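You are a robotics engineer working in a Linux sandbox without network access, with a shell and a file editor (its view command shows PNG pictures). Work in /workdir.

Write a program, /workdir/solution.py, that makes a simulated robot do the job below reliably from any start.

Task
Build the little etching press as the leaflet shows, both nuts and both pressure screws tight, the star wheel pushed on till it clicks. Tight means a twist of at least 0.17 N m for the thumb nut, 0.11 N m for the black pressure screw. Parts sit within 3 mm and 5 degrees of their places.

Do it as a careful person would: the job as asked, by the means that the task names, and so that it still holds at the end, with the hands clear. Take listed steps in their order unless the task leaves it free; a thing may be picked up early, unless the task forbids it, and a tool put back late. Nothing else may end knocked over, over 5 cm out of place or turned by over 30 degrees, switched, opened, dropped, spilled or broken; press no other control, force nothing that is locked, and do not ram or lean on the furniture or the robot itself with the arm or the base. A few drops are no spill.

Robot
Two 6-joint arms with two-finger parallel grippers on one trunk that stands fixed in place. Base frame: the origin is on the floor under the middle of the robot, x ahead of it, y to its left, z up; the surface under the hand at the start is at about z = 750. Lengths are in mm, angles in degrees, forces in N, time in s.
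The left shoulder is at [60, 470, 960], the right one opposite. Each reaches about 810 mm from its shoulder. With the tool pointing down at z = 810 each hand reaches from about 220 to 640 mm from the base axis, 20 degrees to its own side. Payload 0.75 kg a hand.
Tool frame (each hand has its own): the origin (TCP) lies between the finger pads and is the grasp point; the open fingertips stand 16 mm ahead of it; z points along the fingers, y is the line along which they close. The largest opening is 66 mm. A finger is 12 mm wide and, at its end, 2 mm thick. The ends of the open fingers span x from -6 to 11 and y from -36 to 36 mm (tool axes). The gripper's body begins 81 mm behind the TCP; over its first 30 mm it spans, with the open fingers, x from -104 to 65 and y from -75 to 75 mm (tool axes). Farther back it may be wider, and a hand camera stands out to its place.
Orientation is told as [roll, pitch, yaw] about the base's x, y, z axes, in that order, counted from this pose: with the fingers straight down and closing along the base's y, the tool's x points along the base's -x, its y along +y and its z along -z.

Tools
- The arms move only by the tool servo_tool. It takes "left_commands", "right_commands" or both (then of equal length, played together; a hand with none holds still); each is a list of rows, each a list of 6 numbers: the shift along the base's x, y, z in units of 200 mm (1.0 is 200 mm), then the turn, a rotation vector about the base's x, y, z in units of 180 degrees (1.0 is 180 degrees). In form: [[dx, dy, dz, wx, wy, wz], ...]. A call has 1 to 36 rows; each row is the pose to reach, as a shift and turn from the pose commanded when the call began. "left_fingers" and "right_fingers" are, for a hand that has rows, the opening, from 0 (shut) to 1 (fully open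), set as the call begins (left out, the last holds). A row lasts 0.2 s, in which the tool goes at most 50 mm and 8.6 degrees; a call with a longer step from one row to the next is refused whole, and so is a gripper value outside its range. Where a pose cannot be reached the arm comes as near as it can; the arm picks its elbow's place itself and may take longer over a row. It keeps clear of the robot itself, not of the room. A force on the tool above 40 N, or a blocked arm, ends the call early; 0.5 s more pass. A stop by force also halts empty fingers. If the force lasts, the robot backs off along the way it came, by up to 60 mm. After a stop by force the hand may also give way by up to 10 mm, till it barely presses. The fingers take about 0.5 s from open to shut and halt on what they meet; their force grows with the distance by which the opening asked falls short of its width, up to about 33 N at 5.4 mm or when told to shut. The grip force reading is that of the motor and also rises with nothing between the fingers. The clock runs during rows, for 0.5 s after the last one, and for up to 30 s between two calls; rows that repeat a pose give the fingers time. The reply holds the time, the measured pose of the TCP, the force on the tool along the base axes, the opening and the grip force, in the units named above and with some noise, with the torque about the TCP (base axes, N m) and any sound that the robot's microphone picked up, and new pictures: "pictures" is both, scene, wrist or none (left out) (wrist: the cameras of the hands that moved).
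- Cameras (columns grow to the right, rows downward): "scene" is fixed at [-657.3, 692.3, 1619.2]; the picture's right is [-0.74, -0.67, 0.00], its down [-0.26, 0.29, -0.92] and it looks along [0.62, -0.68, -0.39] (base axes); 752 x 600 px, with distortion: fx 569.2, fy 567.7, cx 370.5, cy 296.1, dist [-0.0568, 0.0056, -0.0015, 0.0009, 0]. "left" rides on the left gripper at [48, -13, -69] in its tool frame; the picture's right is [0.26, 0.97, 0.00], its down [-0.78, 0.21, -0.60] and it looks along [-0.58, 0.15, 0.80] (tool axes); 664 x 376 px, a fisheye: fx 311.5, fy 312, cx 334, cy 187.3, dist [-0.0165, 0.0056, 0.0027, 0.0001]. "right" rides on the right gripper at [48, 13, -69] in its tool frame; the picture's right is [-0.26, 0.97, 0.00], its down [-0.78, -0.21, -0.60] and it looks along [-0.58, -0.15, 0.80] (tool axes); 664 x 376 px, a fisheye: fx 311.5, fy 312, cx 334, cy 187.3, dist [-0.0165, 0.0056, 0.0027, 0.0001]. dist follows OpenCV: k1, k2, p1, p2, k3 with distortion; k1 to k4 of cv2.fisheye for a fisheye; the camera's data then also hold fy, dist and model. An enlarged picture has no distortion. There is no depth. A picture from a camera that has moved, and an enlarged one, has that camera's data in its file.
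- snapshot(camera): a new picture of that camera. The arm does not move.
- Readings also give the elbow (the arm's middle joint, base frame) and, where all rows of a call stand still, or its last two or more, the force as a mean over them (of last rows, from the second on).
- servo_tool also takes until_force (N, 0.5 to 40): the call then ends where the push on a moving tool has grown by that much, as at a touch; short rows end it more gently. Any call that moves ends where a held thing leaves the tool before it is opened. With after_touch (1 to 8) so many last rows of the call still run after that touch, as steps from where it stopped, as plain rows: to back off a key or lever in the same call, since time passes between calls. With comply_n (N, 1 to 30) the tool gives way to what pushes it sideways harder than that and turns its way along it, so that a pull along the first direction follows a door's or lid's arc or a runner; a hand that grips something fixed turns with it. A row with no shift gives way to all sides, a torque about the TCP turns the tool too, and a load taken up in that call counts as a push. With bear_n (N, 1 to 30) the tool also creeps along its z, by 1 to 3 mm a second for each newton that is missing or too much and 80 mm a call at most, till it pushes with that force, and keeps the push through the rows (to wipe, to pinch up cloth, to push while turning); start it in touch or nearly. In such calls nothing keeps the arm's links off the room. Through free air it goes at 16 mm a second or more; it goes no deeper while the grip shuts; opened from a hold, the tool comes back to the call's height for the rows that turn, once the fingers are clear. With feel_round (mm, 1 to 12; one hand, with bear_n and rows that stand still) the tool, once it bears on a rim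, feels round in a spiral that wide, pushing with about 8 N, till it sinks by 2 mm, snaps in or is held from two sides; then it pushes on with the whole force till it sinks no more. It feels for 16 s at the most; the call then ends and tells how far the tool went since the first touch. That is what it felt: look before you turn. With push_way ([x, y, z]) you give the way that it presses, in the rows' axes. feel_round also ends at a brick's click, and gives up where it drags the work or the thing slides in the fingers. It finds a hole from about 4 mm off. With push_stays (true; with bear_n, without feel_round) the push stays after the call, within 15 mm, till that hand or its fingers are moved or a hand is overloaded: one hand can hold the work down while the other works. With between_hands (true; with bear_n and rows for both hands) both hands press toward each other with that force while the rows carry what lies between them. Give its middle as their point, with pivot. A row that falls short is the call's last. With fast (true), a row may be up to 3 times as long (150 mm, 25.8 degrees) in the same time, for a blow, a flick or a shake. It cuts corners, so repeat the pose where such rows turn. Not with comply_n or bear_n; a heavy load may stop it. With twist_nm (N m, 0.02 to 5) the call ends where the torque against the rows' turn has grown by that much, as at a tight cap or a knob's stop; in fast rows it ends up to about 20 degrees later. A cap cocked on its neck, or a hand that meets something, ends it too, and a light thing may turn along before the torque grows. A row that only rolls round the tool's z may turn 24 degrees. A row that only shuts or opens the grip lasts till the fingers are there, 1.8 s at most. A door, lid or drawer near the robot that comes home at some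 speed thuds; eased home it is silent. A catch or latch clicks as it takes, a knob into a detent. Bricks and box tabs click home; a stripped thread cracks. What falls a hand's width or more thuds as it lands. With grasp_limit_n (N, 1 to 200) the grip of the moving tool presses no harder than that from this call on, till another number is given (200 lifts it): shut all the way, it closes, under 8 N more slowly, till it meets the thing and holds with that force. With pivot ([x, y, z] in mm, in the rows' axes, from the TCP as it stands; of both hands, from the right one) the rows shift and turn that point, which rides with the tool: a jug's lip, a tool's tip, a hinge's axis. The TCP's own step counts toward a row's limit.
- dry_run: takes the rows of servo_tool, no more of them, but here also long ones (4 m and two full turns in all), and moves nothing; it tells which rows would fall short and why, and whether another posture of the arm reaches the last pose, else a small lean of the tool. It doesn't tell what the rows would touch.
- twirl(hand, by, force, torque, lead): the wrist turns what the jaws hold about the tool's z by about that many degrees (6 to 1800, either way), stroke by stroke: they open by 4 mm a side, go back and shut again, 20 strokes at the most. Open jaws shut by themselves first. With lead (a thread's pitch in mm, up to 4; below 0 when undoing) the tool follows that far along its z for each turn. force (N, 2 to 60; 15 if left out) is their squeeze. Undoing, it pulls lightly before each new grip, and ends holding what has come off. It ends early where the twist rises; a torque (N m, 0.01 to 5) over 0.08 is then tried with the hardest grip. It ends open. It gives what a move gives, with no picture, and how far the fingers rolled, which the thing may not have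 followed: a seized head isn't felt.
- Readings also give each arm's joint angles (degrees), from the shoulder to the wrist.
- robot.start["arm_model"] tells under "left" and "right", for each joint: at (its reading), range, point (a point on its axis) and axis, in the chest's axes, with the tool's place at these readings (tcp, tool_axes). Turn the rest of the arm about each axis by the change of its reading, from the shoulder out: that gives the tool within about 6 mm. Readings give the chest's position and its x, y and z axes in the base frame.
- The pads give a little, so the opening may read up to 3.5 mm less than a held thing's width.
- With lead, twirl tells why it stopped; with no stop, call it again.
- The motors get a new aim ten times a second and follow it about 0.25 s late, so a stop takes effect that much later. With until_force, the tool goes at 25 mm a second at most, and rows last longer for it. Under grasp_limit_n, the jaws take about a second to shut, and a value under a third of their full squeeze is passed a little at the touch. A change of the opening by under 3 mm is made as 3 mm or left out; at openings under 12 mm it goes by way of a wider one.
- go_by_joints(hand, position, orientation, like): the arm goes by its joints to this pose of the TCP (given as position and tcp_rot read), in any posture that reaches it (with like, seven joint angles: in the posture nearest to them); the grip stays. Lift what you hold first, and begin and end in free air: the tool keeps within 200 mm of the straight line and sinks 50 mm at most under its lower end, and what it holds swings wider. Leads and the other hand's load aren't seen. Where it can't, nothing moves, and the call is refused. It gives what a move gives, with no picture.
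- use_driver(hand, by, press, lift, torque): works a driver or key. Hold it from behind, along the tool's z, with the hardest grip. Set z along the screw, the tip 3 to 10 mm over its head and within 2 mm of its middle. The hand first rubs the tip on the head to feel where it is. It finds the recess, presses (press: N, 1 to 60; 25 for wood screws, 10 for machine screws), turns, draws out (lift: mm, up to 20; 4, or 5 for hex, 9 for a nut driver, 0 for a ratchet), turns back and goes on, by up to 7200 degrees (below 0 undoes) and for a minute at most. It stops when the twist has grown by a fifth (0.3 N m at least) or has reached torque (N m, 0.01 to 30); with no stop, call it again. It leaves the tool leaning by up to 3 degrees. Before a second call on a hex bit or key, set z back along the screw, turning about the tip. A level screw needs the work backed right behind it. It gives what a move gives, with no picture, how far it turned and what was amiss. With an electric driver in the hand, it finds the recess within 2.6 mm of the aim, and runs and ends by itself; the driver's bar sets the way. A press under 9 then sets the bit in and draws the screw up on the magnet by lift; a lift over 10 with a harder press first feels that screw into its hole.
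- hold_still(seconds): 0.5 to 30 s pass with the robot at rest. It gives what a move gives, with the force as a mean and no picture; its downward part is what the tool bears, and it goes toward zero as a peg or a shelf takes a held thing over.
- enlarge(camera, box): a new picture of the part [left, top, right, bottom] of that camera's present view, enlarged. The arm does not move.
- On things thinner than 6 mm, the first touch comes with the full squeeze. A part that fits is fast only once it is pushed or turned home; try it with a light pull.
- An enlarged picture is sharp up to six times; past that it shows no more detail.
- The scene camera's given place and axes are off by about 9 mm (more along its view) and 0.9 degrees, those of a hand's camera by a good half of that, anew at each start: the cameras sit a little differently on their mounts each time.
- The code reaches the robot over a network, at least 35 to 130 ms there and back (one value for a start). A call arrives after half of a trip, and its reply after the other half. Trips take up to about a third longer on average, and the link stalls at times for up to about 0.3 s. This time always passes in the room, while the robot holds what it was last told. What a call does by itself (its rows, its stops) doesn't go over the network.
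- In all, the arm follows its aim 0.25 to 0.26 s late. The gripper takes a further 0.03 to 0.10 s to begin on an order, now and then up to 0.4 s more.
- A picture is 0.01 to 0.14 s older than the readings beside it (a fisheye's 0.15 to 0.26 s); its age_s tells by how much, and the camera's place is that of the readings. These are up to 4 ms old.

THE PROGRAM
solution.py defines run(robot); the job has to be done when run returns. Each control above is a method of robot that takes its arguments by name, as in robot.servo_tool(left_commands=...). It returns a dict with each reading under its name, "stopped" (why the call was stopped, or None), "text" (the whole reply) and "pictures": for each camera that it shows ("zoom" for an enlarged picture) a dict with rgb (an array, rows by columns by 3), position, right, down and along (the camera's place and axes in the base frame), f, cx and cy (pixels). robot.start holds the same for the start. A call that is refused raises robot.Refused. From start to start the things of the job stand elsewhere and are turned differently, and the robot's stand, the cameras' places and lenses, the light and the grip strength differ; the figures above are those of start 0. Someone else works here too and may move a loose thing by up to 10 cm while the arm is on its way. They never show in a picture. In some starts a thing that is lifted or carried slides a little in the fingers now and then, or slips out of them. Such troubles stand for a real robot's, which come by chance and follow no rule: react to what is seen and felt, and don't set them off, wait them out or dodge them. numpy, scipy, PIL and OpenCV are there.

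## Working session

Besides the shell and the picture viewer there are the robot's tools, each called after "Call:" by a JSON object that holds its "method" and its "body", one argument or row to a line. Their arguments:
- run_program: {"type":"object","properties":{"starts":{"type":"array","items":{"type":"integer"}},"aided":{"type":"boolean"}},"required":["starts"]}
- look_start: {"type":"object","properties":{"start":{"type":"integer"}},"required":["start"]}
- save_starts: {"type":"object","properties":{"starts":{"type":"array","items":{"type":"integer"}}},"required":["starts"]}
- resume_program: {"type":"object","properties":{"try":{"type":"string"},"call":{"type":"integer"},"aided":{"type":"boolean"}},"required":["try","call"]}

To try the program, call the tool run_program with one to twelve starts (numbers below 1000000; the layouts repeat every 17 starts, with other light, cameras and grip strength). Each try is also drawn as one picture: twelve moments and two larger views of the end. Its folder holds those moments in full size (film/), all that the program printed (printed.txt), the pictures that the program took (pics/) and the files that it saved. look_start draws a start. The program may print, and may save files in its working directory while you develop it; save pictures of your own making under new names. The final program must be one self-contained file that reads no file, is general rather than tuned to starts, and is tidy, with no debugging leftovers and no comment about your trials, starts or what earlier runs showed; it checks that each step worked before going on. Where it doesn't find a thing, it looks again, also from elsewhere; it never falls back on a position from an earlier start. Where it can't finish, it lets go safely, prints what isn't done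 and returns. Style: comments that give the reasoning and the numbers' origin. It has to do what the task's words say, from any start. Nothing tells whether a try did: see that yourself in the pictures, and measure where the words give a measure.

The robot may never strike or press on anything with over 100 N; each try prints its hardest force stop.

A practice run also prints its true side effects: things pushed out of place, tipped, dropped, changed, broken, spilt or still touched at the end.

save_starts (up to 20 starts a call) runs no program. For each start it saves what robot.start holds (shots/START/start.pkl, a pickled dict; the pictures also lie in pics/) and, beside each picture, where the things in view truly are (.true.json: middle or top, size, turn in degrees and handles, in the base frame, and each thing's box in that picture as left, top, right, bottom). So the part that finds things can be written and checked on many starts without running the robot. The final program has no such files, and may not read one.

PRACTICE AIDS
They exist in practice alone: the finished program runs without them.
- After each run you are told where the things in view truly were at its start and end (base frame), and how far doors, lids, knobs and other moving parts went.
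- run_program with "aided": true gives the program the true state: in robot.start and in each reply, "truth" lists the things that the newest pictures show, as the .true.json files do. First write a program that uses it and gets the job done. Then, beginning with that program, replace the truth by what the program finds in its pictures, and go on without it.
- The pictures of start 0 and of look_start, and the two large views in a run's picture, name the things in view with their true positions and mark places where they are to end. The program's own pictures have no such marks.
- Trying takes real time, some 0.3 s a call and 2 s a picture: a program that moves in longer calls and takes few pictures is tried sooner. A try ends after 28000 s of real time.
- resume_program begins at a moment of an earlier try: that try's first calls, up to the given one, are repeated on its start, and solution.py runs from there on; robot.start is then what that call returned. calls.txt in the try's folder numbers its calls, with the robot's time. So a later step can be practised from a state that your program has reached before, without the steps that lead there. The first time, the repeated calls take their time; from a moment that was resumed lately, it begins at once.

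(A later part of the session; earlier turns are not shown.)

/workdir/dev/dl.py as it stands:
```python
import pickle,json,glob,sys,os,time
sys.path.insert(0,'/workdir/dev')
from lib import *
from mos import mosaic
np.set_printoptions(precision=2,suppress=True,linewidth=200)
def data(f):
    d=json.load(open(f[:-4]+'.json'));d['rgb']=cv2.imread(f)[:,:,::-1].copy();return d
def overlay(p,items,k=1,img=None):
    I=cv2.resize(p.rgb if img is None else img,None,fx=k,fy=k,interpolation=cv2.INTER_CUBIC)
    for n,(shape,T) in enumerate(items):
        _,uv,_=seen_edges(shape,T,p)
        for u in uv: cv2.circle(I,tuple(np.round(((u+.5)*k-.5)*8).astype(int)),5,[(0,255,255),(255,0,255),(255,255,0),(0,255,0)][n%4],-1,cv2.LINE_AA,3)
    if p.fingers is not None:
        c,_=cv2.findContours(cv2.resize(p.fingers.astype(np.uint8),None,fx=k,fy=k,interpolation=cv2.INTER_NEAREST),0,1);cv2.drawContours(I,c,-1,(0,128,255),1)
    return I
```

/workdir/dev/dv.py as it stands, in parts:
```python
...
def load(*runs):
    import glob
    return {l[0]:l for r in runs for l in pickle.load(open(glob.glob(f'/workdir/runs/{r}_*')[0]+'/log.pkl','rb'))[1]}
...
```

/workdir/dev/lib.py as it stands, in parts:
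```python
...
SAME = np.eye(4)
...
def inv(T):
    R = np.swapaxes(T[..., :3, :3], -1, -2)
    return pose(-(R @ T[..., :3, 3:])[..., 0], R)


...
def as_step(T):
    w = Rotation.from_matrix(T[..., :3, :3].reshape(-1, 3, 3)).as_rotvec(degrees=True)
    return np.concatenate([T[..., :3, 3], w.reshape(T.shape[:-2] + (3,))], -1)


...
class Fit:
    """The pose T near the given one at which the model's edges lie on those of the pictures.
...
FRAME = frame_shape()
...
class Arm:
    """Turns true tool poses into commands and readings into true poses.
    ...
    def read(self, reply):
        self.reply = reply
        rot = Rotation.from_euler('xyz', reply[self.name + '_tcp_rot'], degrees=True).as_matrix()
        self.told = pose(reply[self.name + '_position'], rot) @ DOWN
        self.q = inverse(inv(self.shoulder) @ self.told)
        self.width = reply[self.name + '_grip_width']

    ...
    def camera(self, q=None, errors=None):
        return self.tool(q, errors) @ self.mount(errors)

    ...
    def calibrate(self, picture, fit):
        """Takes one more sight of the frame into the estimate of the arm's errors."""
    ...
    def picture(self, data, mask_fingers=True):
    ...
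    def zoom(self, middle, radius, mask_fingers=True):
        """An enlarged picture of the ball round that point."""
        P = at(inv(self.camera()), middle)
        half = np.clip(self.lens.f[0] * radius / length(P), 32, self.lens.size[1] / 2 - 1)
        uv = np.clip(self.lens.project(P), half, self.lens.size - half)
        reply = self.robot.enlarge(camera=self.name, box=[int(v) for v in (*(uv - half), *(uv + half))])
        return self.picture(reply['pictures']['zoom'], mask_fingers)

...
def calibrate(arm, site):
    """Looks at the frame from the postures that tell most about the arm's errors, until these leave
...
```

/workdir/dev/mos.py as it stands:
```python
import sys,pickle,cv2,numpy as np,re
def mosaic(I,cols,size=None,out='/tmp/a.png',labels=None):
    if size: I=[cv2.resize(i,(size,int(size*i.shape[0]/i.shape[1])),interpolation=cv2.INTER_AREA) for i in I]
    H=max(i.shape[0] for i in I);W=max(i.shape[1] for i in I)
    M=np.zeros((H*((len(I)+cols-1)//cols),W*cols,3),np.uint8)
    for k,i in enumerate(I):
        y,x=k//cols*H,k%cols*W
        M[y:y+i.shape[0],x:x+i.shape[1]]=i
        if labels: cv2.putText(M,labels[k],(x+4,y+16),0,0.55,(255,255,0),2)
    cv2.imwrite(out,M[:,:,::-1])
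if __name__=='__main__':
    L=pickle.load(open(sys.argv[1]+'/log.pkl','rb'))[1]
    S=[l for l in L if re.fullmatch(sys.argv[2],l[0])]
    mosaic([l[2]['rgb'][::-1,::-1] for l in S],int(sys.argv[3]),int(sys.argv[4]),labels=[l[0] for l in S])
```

```bash
cd /workdir; cut -c1-520 runs/014_start0/notes.txt | head -12; echo; grep -v 'dry run' runs/014_start1/notes.txt | cut -c1-200 | sed -n 9,50p;  grep -c 'dry run' runs/014_start1/notes.txt;  grep 'dry run' runs/014_start1/notes.txt | cut -c1-500 | awk 'NR%15==1'
```

```text
1| frame 200 0.54 [np.float64(0.45), np.float64(0.39), np.float64(0.34), np.float64(0.4), np.float64(0.37), np.float64(0.37)] 1079 0.5 [ 86.53 -89.29  -8.2   -2.25 -10.09   2.48]
1| frame 200 0.67 [np.float64(0.87)] 1318 1.0 [  53.29 -109.01   19.3    -2.78   -1.81    2.55]
2| frame 80 0.77 [np.float64(0.34), np.float64(0.47), np.float64(0.47), np.float64(0.48), np.float64(0.47), np.float64(0.47)] 1242 0.4 [12.85 -5.4   2.6   4.59  0.51 -1.42]
2| frame 80 0.7 [np.float64(0.31), np.float64(0.32), np.float64(0.33), np.float64(0.87)] 1288 0.45 [20.34  0.8   8.49  0.1  -0.68 -1.68]
2| frame 80 0.7 [np.float64(0.85)] 1242 0.5 [21.96  1.48  7.79  0.19 -0.71 -1.7 ]
2| frame 80 0.69 [np.float64(0.87)] 1315 0.7 [17.9   4.22  8.2   0.32 -0.78 -1.41]
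2| frame 80 0.65 [np.float64(0.83)] 1467 1.0 [-6.42  8.38 -0.29  0.15  0.04  0.18]
2| frame 1 0.7 [np.float64(0.84)] 1445 0.65 [-1.26  0.99  0.31  0.25  0.14 -0.2 ]
3| frame 1 0.7 [np.float64(0.61)] 1187 0.35 [ 1.1   3.83 -7.84  2.91 -0.8  -0.23]
3| frame 1 0.68 [np.float64(0.59)] 1254 0.35 [ 1.54 -0.9  -0.48  1.02 -1.58 -0.23]
3| frame 1 0.71 [np.float64(0.27)] 1236 0.2 [ 1.16  1.71 -8.4   4.83 -6.21 -6.66]
3| frame 1 0.73 [np.float64(0.26)] 1210 0.35 [ 1.34  0.75 -2.6   2.25 -4.36 -8.19]

2| frame 1 0.75 [np.float64(0.83)] 1386 0.45 [ 0.53 -1.9  -0.91 -0.34 -0.2  -0.14]
2| frame 1 0.68 [np.float64(0.33)] 1261 0.1 [12.57 -1.34 -7.6   1.25 -0.9  -0.82]
2| frame 1 0.68 [np.float64(0.49)] 1009 0.3 [ 1.85  3.46 -8.22  2.33 -1.02 -0.5 ]
2| frame 1 0.69 [np.float64(0.82)] 1338 0.4 [ 0.61 -2.41 -1.95 -0.36 -0.45 -0.28]
2| frame 1 0.7 [np.float64(0.54)] 1212 0.35 [-1.37 -0.22 -9.91  0.41 -0.32  0.35]
2| frame 1 0.64 [np.float64(0.33)] 1163 0.3 [-3.56 -3.02 -6.55  4.72 -6.73 -3.79]
3| frame 1 0.69 [np.float64(0.82)] 1326 0.45 [ 0.87 -1.57 -1.21 -0.36 -0.33 -0.06]
3| frame 1 0.65 [np.float64(0.83)] 1292 0.45 [-1.02 -0.42 -0.23 -0.22  0.13 -0.14]
3| frame 1 0.69 [np.float64(0.6)] 1179 0.3 [ 1.12 -4.21 -1.24  0.45 -1.65  0.13]
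3| right 46.0 6 [ 24.46 -16.59 -10.08  -0.41   0.81  -0.56  -0.    -1.15   0.24   1.    -0.79  -2.65   4.57   0.73 -22.62   0.38  -0.22  -0.3 ]
3| 0 [-0.03  0.02 -0.05 -0.02  0.06  0.01] 0.84 [ 0.47 -2.24 -0.1  -0.47 -0.09 -0.23]
3| 0 [-0.02 -0.01 -0.1  -0.07  0.07  0.02] 0.83 [-0.17 -0.9  -0.42 -0.27  0.   -0.06]
3| 1 [ 0.01 -0.15  0.31  0.03 -0.1  -0.17] 0.84 [-0.89 -0.24 -1.32 -0.11  0.17 -0.16]
3| 1 [-0.   -0.12  0.36  0.06 -0.11 -0.15] 0.85 [ 0.02 -1.07 -1.49 -0.29 -0.17  0.01]
3| 2 [ 0.07  0.02  0.03 -0.23 -0.13  0.19] 0.83 [ 2.34 -2.24  0.58 -0.28 -0.18 -0.38]
3| 2 [ 0.08 -0.06  0.11 -0.39 -0.22  0.31] 0.82 [-0.27 -0.22 -0.78 -0.03  0.27 -0.1 ]
4| 3 [ 0.1  -0.23  0.42 -0.   -0.21 -0.04] 0.83 [-3.51  2.09  0.24  0.09  0.43  0.25]
4| 3 [ 0.09 -0.14  0.24  0.13 -0.1  -0.04] 0.82 [-0.67 -0.63 -0.5  -0.17  0.09 -0.01]
4| 4 [ 0.15 -0.    0.08  0.27 -0.2  -0.21] 0.83 [ 0.05 -1.36 -1.51  0.06 -0.07 -0.21]
4| 4 [ 0.14 -0.04  0.16  0.51 -0.33 -0.27] 0.83 [-0.01 -0.05 -0.73 -0.05 -0.11  0.04]
4| 5 [ 0.06 -0.03  0.08  0.09 -0.05 -0.16] 0.83 [ 0.81 -0.38 -0.83 -0.28 -0.28  0.19]
4| 5 [ 0.07 -0.02  0.03  0.09 -0.04 -0.19] 0.83 [-0.16 -0.41 -0.53 -0.15 -0.03  0.01]
4| 6 [-0.06  0.1  -0.16  0.01  0.09 -0.04] 0.83 [ 0.4  -2.93 -0.95 -0.47 -0.3   0.29]
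4| 6 [-0.08  0.14 -0.26 -0.01  0.13 -0.05] 0.83 [ 0.21 -1.15 -1.13 -0.28 -0.11 -0.1 ]
5| 7 [-0.1   0.22 -0.42  0.03  0.22 -0.16] 0.82 [ 3.47 -4.51 -0.44 -0.57 -0.44 -0.2 ]
5| 7 [-0.05  0.28 -0.67 -0.05  0.34 -0.16] 0.83 [-0.   -0.84 -0.52 -0.17 -0.02 -0.09]
5| 8 [-0.07 -0.1   0.25  0.05 -0.24  0.01] 0.85 [-0.19 -0.93 -0.53 -0.22 -0.   -0.07]
5| 9 [ 0.04 -0.04  0.11  0.05 -0.06 -0.05] 0.86 [-0.79 -0.28 -0.89 -0.13  0.2  -0.03]
5| 10 [-0.   -0.01  0.2   0.32 -0.01 -0.28] 0.82 [-0.19 -0.61 -0.84 -0.2  -0.06 -0.01]
5| 11 [ 0.1  -0.1   0.2  -0.33 -0.26  0.34] 0.84 [-0.27 -0.61 -0.63 -0.17  0.09 -0.04]
5| 12 [ 0.04 -0.03  0.11  0.05 -0.16 -0.1 ] 0.83 [-0.01 -0.43 -0.37 -0.14  0.04  0.02]
6| 13 [-0.06  0.12 -0.26  0.06  0.16 -0.2 ] 0.82 [ 0.09 -0.46 -0.71 -0.13  0.   -0.12]
6| 14 [-0.06  0.16 -0.23  0.01  0.17 -0.  ] 0.83 [-0.13 -0.47 -0.59 -0.19  0.08 -0.15]
6| 15 [-0.06  0.02  0.11  0.23  0.05 -0.26] 0.83 [-0.34 -0.99 -1.16 -0.3  -0.04 -0.07]
6| 16 [ 0.02 -0.07  0.15  0.06 -0.11 -0.06] 0.82 [-0.26 -0.85 -0.85 -0.22 -0.   -0.01]
6| 17 [ 0.2   0.11 -0.16 -0.45  0.04  0.42] 0.82 [-0.29 -0.08 -0.48  0.    0.12 -0.02]
6| 18 [ 0.05  0.01 -0.22 -0.47  0.02  0.63] 0.84 [ 0.06  0.18 -0.57  0.04 -0.12  0.02]
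6| 19 [ 0.15  0.06 -0.06 -0.24 -0.07 -0.04] 0.8 [-0.35 -0.01 -0.81 -0.03  0.11 -0.02]
7| 20 [ 0.06 -0.16  0.23 -0.08 -0.13  0.04] 0.84 [-0.69 -0.56 -0.45 -0.09  0.23 -0.1 ]
7| 21 [-0.03  0.02  0.15  0.14 -0.05 -0.21] 0.83 [-0.14 -1.02 -1.13 -0.3  -0.07 -0.05]
7| 22 [-0.03  0.2  -0.35 -0.08  0.12 -0.06] 0.85 [ 0.12 -0.71 -0.6  -0.26 -0.02 -0.11]
7| 23 [-0.03 -0.1   0.22  0.1  -0.08 -0.12] 0.84 [-0.09 -0.75 -0.68 -0.23 -0.02 -0.02]
107
4| dry run refuses [33.97 44.68 69.58 64.56 41.62 43.32] [ 63.19  51.11  53.32 -58.92  55.37 -88.14] 33 right hand would fall short: row 24, 25, 26, 27, 28, 29, 30, 31, 32, 33 (row 24: joint 4 at its end (1 is at the shoulder); short by 2.0 mm and 106.0 degrees; another posture of the arm reaches the last pose)
8| dry run refuses [  -9.05   66.67   27.19  -66.7    83.22 -105.06] [-58.93  61.69  28.5   32.43  93.81   2.4 ] 27 left hand would fall short: row 25, 26, 27 (row 25: the arm is stretched; short by 12.0 mm and 341.0 degrees; another posture of the arm reaches the last pose)
8| dry run refuses [  -9.05   66.67   27.19  -66.7    83.22 -105.06] [-65.4   36.17  71.48  48.03  74.65  17.35] 30 left hand would fall short: row 24, 25, 26, 27, 28, 29, 30 (row 24: joint 4 at its end (1 is at the shoulder); short by 4.0 mm and 113.0 degrees; another posture of the arm reaches the last pose)
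9| dry run refuses [  -9.05   66.67   27.19  -66.7    83.22 -105.06] [-60.72  28.76  82.55  41.17  61.52   2.09] 28 left hand would fall short: row 24, 25, 26, 27, 28 (row 24: joint 4 at its end (1 is at the shoulder); short by 3.0 mm and 106.0 degrees; another posture of the arm reaches the last pose)
9| dry run refuses [  -9.05   66.67   27.19  -66.7    83.22 -105.06] [-60.47  27.91  84.73  47.21  59.73  15.37] 30 left hand would fall short: row 24, 25, 26, 27, 28, 29, 30 (row 24: joint 4 at its end (1 is at the shoulder); short by 3.0 mm and 103.0 degrees; another posture of the arm reaches the last pose)
9| dry run refuses [  -9.05   66.67   27.19  -66.7    83.22 -105.06] [-52.49  24.38  94.62  43.05  40.35   7.81] 29 left hand would fall short: row 24, 25, 26, 27, 28, 29 (row 24: joint 4 at its end (1 is at the shoulder); short by 4.0 mm and 86.0 degrees; another posture of the arm reaches the last pose)
9| dry run refuses [  -9.05   66.67   27.19  -66.7    83.22 -105.06] [-58.13  56.44  39.35  36.84  85.79  22.37] 29 left hand would fall short: row 25, 26, 27, 28, 29 (row 25: the arm is stretched; short by 9.0 mm and 331.0 degrees; another posture of the arm reaches the last pose)
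9| dry run refuses [  -9.05   66.67   27.19  -66.7    83.22 -105.06] [-68.7   32.9   89.96  64.62  64.98   2.87] 31 left hand would fall short: row 24, 25, 26, 27, 28, 29, 30, 31 (row 24: joint 4 at its end (1 is at the shoulder); short by 3.0 mm and 110.0 degrees; another posture of the arm reaches the last pose)
```

```bash
cd /workdir/dev; cat > c2.py <<'E'
from dl import *
from scipy.optimize import least_squares
run='014_start1'
start,cal,out=pickle.load(open(f'../runs/013_start1/survey.pkl','rb'))
class R: pass
R.start=start
calls=[l.split() for l in open(f'../runs/{run}/calls.txt')]
ids=[int(b[0]) for a,b in zip(calls,calls[1:]) if a[3]=='hold_still']
a=Arm(R,'right');a.told_foot,a.errors=cal['right'];b=Arm(R,'right');b.told_foot=a.told_foot;b.errors=a.errors.copy()
for i in ids:
    p=a.picture(data(f'../runs/{run}/pics/%03d_zoom.png'%i))
    fit=max((Fit(FRAME,SAME,[p],[20,20,20,6,6,6],s) for s in(3,8)),key=lambda f:f.score)
    if fit.score>.6: b.calibrate(p,fit)
print(len(b.sights),b.errors,'\n   ',np.sqrt(np.diag(b.doubt)))
q,c,w=map(np.array,zip(*b.sights));m=as_step(c@inv(b.camera(q)));print(np.einsum('ni,nij,nj->n',m,w,m));print(m.std(0),abs(m).max(0))
E
python c2.py
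```

```text
Traceback (most recent call last):
  File "/workdir/dev/c2.py", line 11, in <module>
    p=a.picture(data(f'../runs/{run}/pics/%03d_zoom.png'%i))
                ~~~~^^^^^^^^^^^^^^^^^^^^^^^^^^^^^^^^^^^^^^^
  File "/workdir/dev/dl.py", line 7, in data
    d=json.load(open(f[:-4]+'.json'));d['rgb']=cv2.imread(f)[:,:,::-1].copy();return d
                ~~~~^^^^^^^^^^^^^^^^
FileNotFoundError: [Errno 2] No such file or directory: '../runs/014_start1/pics/060_zoom.json'
```

```bash
cd /workdir/dev; ls ../runs/014_start1/pics | grep zoom.png | tr '\n' ' '; sed -n 55,66p ../runs/014_start1/calls.txt; sed -i "s/^ids=.*/ids=[int(b[0]) for a,b in zip(calls,calls[1:]) if a[3]=='hold_still'];ids=[i+k for i in ids for k in(-1,1) if os.path.exists(f'..\/runs\/{run}\/pics\/%03d_zoom.png'%(i+k)) and k==int(sys.argv[1])]/" c2.py; python c2.py 1
```

```text
011_zoom.png 015_zoom.png 019_zoom.png 022_zoom.png 026_zoom.png 029_zoom.png 033_zoom.png 036_zoom.png 039_zoom.png 042_zoom.png 046_zoom.png 049_zoom.png 052_zoom.png 056_zoom.png 059_zoom.png 062_zoom.png 066_zoom.png 068_zoom.png 071_zoom.png 074_zoom.png 077_zoom.png 079_zoom.png 083_zoom.png 085_zoom.png 088_zoom.png 091_zoom.png 094_zoom.png 096_zoom.png 101_zoom.png 103_zoom.png 106_zoom.png 109_zoom.png 113_zoom.png 118_zoom.png 122_zoom.png 127_zoom.png 132_zoom.png 137_zoom.png 141_zoom.png 146_zoom.png 150_zoom.png 155_zoom.png 159_zoom.png 164_zoom.png 168_zoom.png 174_zoom.png 178_zoom.png 183_zoom.png 187_zoom.png 192_zoom.png 201_zoom.png 204_zoom.png 208_zoom.png 55 46.0 s enlarge
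56 46.1 s dry_run
57 47.9 s servo_tool
58 47.9 s enlarge
59 49.5 s hold_still
60 49.5 s enlarge
61 49.8 s dry_run
62 52.4 s servo_tool
63 52.4 s enlarge
64 54.0 s hold_still
65 54.0 s enlarge
66 54.3 s dry_run
7 [ 23.93 -14.92 -11.48  -0.05   0.68  -0.67  -0.    -0.93   0.25   1.07  -0.73  -2.88   4.53   0.62 -23.13   0.33  -0.24  -0.32] 
    [1.33 1.36 1.32 0.2  0.2  0.16 0.01 0.29 0.16 0.05 0.1  0.62 0.73 0.44 0.8  0.09 0.36 0.48]
[186.52  38.67 390.38   1.91   2.59   4.57   4.91]
[0.3  0.85 0.28 0.14 0.13 0.16] [0.66 1.87 0.68 0.24 0.33 0.39]
```

```bash
cd /workdir/dev; python - <<'E'
s=open('c2.py').read()
import re
s=re.sub(r"ids=\[int.*\n","F=sorted(glob.glob(f'../runs/{run}/pics/*zoom.png'));ids=[f for f,h in zip(F,[a[3]=='hold_still' for a,b in zip(calls,calls[1:]) if b[3]=='enlarge']) if h]\n",s)
s=s.replace("data(f'../runs/{run}/pics/%03d_zoom.png'%i)","data(i)")
open('c2.py','w').write(s)
E
python c2.py 1
```

```text
26 [ 25.44 -17.77  -9.74   0.08   0.24  -0.35  -0.    -0.36   0.19   1.02  -0.85  -2.55   4.27   0.6  -22.56   0.35  -0.1   -0.2 ] 
    [0.37 0.39 0.3  0.06 0.06 0.05 0.01 0.08 0.03 0.01 0.01 0.59 0.59 0.13 0.19 0.02 0.35 0.47]
[ 3.9   0.4  11.41  8.11  3.52  1.03  1.03  2.55  2.52  1.35  1.72  2.27  3.05  4.23  1.88 12.17  1.67  0.18  5.66  3.94  3.05  3.57  0.32  0.4   1.7   3.3 ]
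[0.15 0.12 0.12 0.03 0.02 0.02] [0.42 0.33 0.28 0.07 0.05 0.04]
```

```bash
cd /workdir/dev; cat > truth.py <<'E'
import json,glob,numpy as np
FR={0:(555,-100),1:(555,50),2:(455,100),3:(455,-100),6:(455,-100),4:(505,-150),5:(555,0),16:(555,0),7:(455,0),8:(455,100),12:(455,100),13:(455,100),15:(455,100),9:(505,150),10:(505,150),11:(455,150),14:(455,50)}
def things(k):
    return json.load(open(glob.glob(f'/workdir/shots/{k%17}/pics/*scene.true.json')[0]))
if __name__=='__main__':
    print(str(things(0))[:700])
E
python truth.py; ls ../shots/0/pics; python - <<'E'
import sys;sys.path.insert(0,'/workdir/dev')
from truth import *
for k in range(17):
    L={}
    for f in glob.glob(f'/workdir/shots/{k}/pics/*.true.json'):
        d=json.load(open(f))
        for t in (d if isinstance(d,list) else d['things']):
            if 'middle' in t: L[(t['name'],tuple(t['middle']))]=t
    print(k,FR[k],' '.join('%s(%d,%d,%d)'%(n.split()[0][:2]+n.split()[-1][0],m[0]-FR[k][0],m[1]-FR[k][1],m[2]-760) for (n,m) in L if any(w in n for w in('block','nut','screw','star'))))
E
```

```text
{'time_s': 0.0, 'things': [{'name': 'short bearing block', 'centre': [449.0, 49.0, 766.0], 'size': [28.0, 19.0, 12.0], 'yaw': -59.0, 'tilt': 0, 'foot_top_z': [760.0, 772.0], 'box': [213, 415, 225, 426]}, {'name': 'tall bearing block', 'centre': [352.0, 3.0, 773.0], 'size': [28.0, 19.0, 26.0], 'yaw': 55.0, 'tilt': 0, 'foot_top_z': [760.0, 786.0], 'box': [250, 417, 262, 431]}, {'name': 'guide roller', 'centre': [480.0, 190.0, 775.0], 'size': [16.0, 16.0, 90.0], 'yaw': -90.0, 'tilt': 90, 'foot_top_z': [767.0, 783.0], 'box': [151, 427, 173, 446]}, {'name': 'short bearing block', 'centre': [378.0, 246.0, 766.0], 'size': [28.0, 19.0, 12.0], 'yaw': 168.0, 'tilt': 0, 'foot_top_z': [760.0, 772.0], 'b
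000_left.json
000_left.png
000_left.true.json
000_right.json
000_right.png
000_right.true.json
000_scene.json
000_scene.png
000_scene.true.json
0 (555, -100) 
1 (555, 50) 
2 (455, 100) 
3 (455, -100) 
4 (505, -150) 
5 (555, 0) 
6 (455, -100) 
7 (455, 0) 
8 (455, 100) 
9 (505, 150) 
10 (505, 150) 
11 (455, 150) 
12 (455, 100) 
13 (455, 100) 
14 (455, 50) 
15 (455, 100) 
16 (555, 0) 
```

```bash
cd /workdir/dev; cat > truth.py <<'E'
import json,glob,numpy as np
FR={0:(555,-100),1:(555,50),2:(455,100),3:(455,-100),6:(455,-100),4:(505,-150),5:(555,0),16:(555,0),7:(455,0),8:(455,100),12:(455,100),13:(455,100),15:(455,100),9:(505,150),10:(505,150),11:(455,150),14:(455,50)}
def things(k):
    L={}
    for f in glob.glob(f'/workdir/shots/{k%17}/pics/*.true.json'):
        for t in json.load(open(f))['things']:
            t['w']=np.array(t['centre'])-[*FR[k%17],760];L[(t['name'],tuple(t['centre']))]=t
    return list(L.values())
if __name__=='__main__':
  for k in range(17):
    print(k,FR[k],' '.join('%s(%d,%d,%d%s)'%(t['name'].split()[0][:2]+t['name'].split()[-1][0],*t['w'],'/%d'%t['tilt'] if t['tilt'] and 'screw' not in t['name'] else '') for t in things(k) if any(w in t['name'] for w in('block','nut','screw','star'))))
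E
python truth.py
```

```text
0 (555, -100) shb(-106,149,6) tab(-203,103,13) shb(-177,346,6) tab(-118,-432,3) thn(-192,-320,7) thn(-190,-219,7) bls(-138,-315,14) bls(39,-408,14) liw(57,-245,18)
1 (555, 50) shb(-185,145,6) tab(-137,-87,13) shb(-6,414,6) tab(-151,-333,13) thn(-113,-4,7) thn(-202,-92,7) bls(-172,-178,14) bls(115,-333,14) liw(57,-245,18)
2 (455, 100) shb(-132,89,6) tab(-210,-300,13) shb(-161,276,6) tab(-190,-86,13) thn(-205,-366,7) thn(-161,-156,7) bls(-121,-353,14) bls(48,-416,14) liw(128,-273,11/7)
3 (455, -100) shb(-69,151,6) tab(-53,-433,3) shb(-152,341,6) tab(-193,-361,13) thn(-213,-126,7) thn(-164,-91,7) bls(-41,-387,15) bls(81,-151,15) liw(128,-311,11/10)
4 (505, -150) shb(-189,141,6) tab(-198,-281,13) shb(-87,438,-4) tab(-101,-24,13) thn(-122,-128,7) thn(-199,-357,7) bls(-228,-424,4) bls(-23,-411,6) liw(57,-245,18)
5 (555, 0) shb(-212,143,6) tab(-190,-444,-1/90) shb(-184,341,6) tab(-86,-155,13) thn(-97,-397,7) thn(-114,-110,7) bls(70,-423,14) bls(20,-150,14) liw(77,-332,18)
6 (455, -100) shb(-63,125,6) tab(-157,-353,13) shb(-197,354,6) tab(-211,-410,13) thn(-146,-267,7) thn(-95,-74,7) bls(-74,-125,14) bls(77,-393,14) liw(60,-171,18)
7 (455, 0) shb(-104,79,6) tab(-127,-115,13) shb(-3,241,6) tab(-42,-409,13) thn(67,-430,-1/27) thn(-129,-365,7) bls(-226,-479,4) bls(31,-349,14) liw(57,-245,18)
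8 (455, 100) shb(-50,146,6) tab(-198,-360,13) shb(-171,351,6) tab(-43,-358,13) thn(-125,-97,7) thn(-209,-175,7) bls(-169,-285,14) bls(44,-357,14) liw(57,-245,18)
9 (505, 150) shb(-91,127,6) tab(-178,-118,13) shb(-37,392,6) tab(-218,82,12/5) thn(-120,-102,7) thn(-176,-432,2/90) bls(-190,-305,14) bls(205,-362,0) liw(57,-245,18)
10 (505, 150) shb(-156,91,6) tab(-216,-219,13) shb(-162,295,6) tab(-22,-438,-1/90) thn(-111,-394,7) thn(-160,-321,7) bls(-156,-113,14) bls(28,-229,14) liw(95,-391,18)
11 (455, 150) shb(-117,120,6) tab(-142,-139,13) shb(-181,346,6) tab(-201,-188,13) thn(-143,-439,-3) thn(-57,-433,-3) bls(-16,-442,4) bls(30,-357,15) liw(57,-245,18)
12 (455, 100) shb(-196,166,6) tab(-72,-242,13) shb(-27,403,6) tab(-160,-117,13) thn(-127,-367,7) thn(-189,-376,7) bls(-182,-269,14) bls(29,-382,14) liw(57,-245,18)
13 (455, 100) shb(-99,-1,6) tab(-100,-455,-1/90) shb(-206,231,6) tab(-130,-316,13) thn(-185,-339,7) thn(-179,-430,-1/26) bls(-154,-243,14) bls(51,-343,14) liw(57,-245,18)
14 (455, 50) shb(-54,134,6) tab(-113,-143,13) shb(-213,339,6) tab(50,-430,3) thn(-134,-410,7) thn(-139,-320,7) bls(-54,-544,4) bls(93,-372,14) liw(125,-284,16/15)
15 (455, 100) shb(-66,139,6) tab(-135,-411,13) shb(-189,284,6) tab(-92,-60,13) thn(-32,-364,7) thn(-210,-267,7) bls(-141,-363,14) bls(34,-157,14) liw(111,-359,18)
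16 (555, 0) shb(-209,129,6) tab(-127,-400,13) shb(-194,351,6) tab(-208,-415,12/6) thn(-181,-272,7) thn(58,-430,-1/25) bls(-210,-316,14) bls(21,-362,14) liw(111,-335,18)
```

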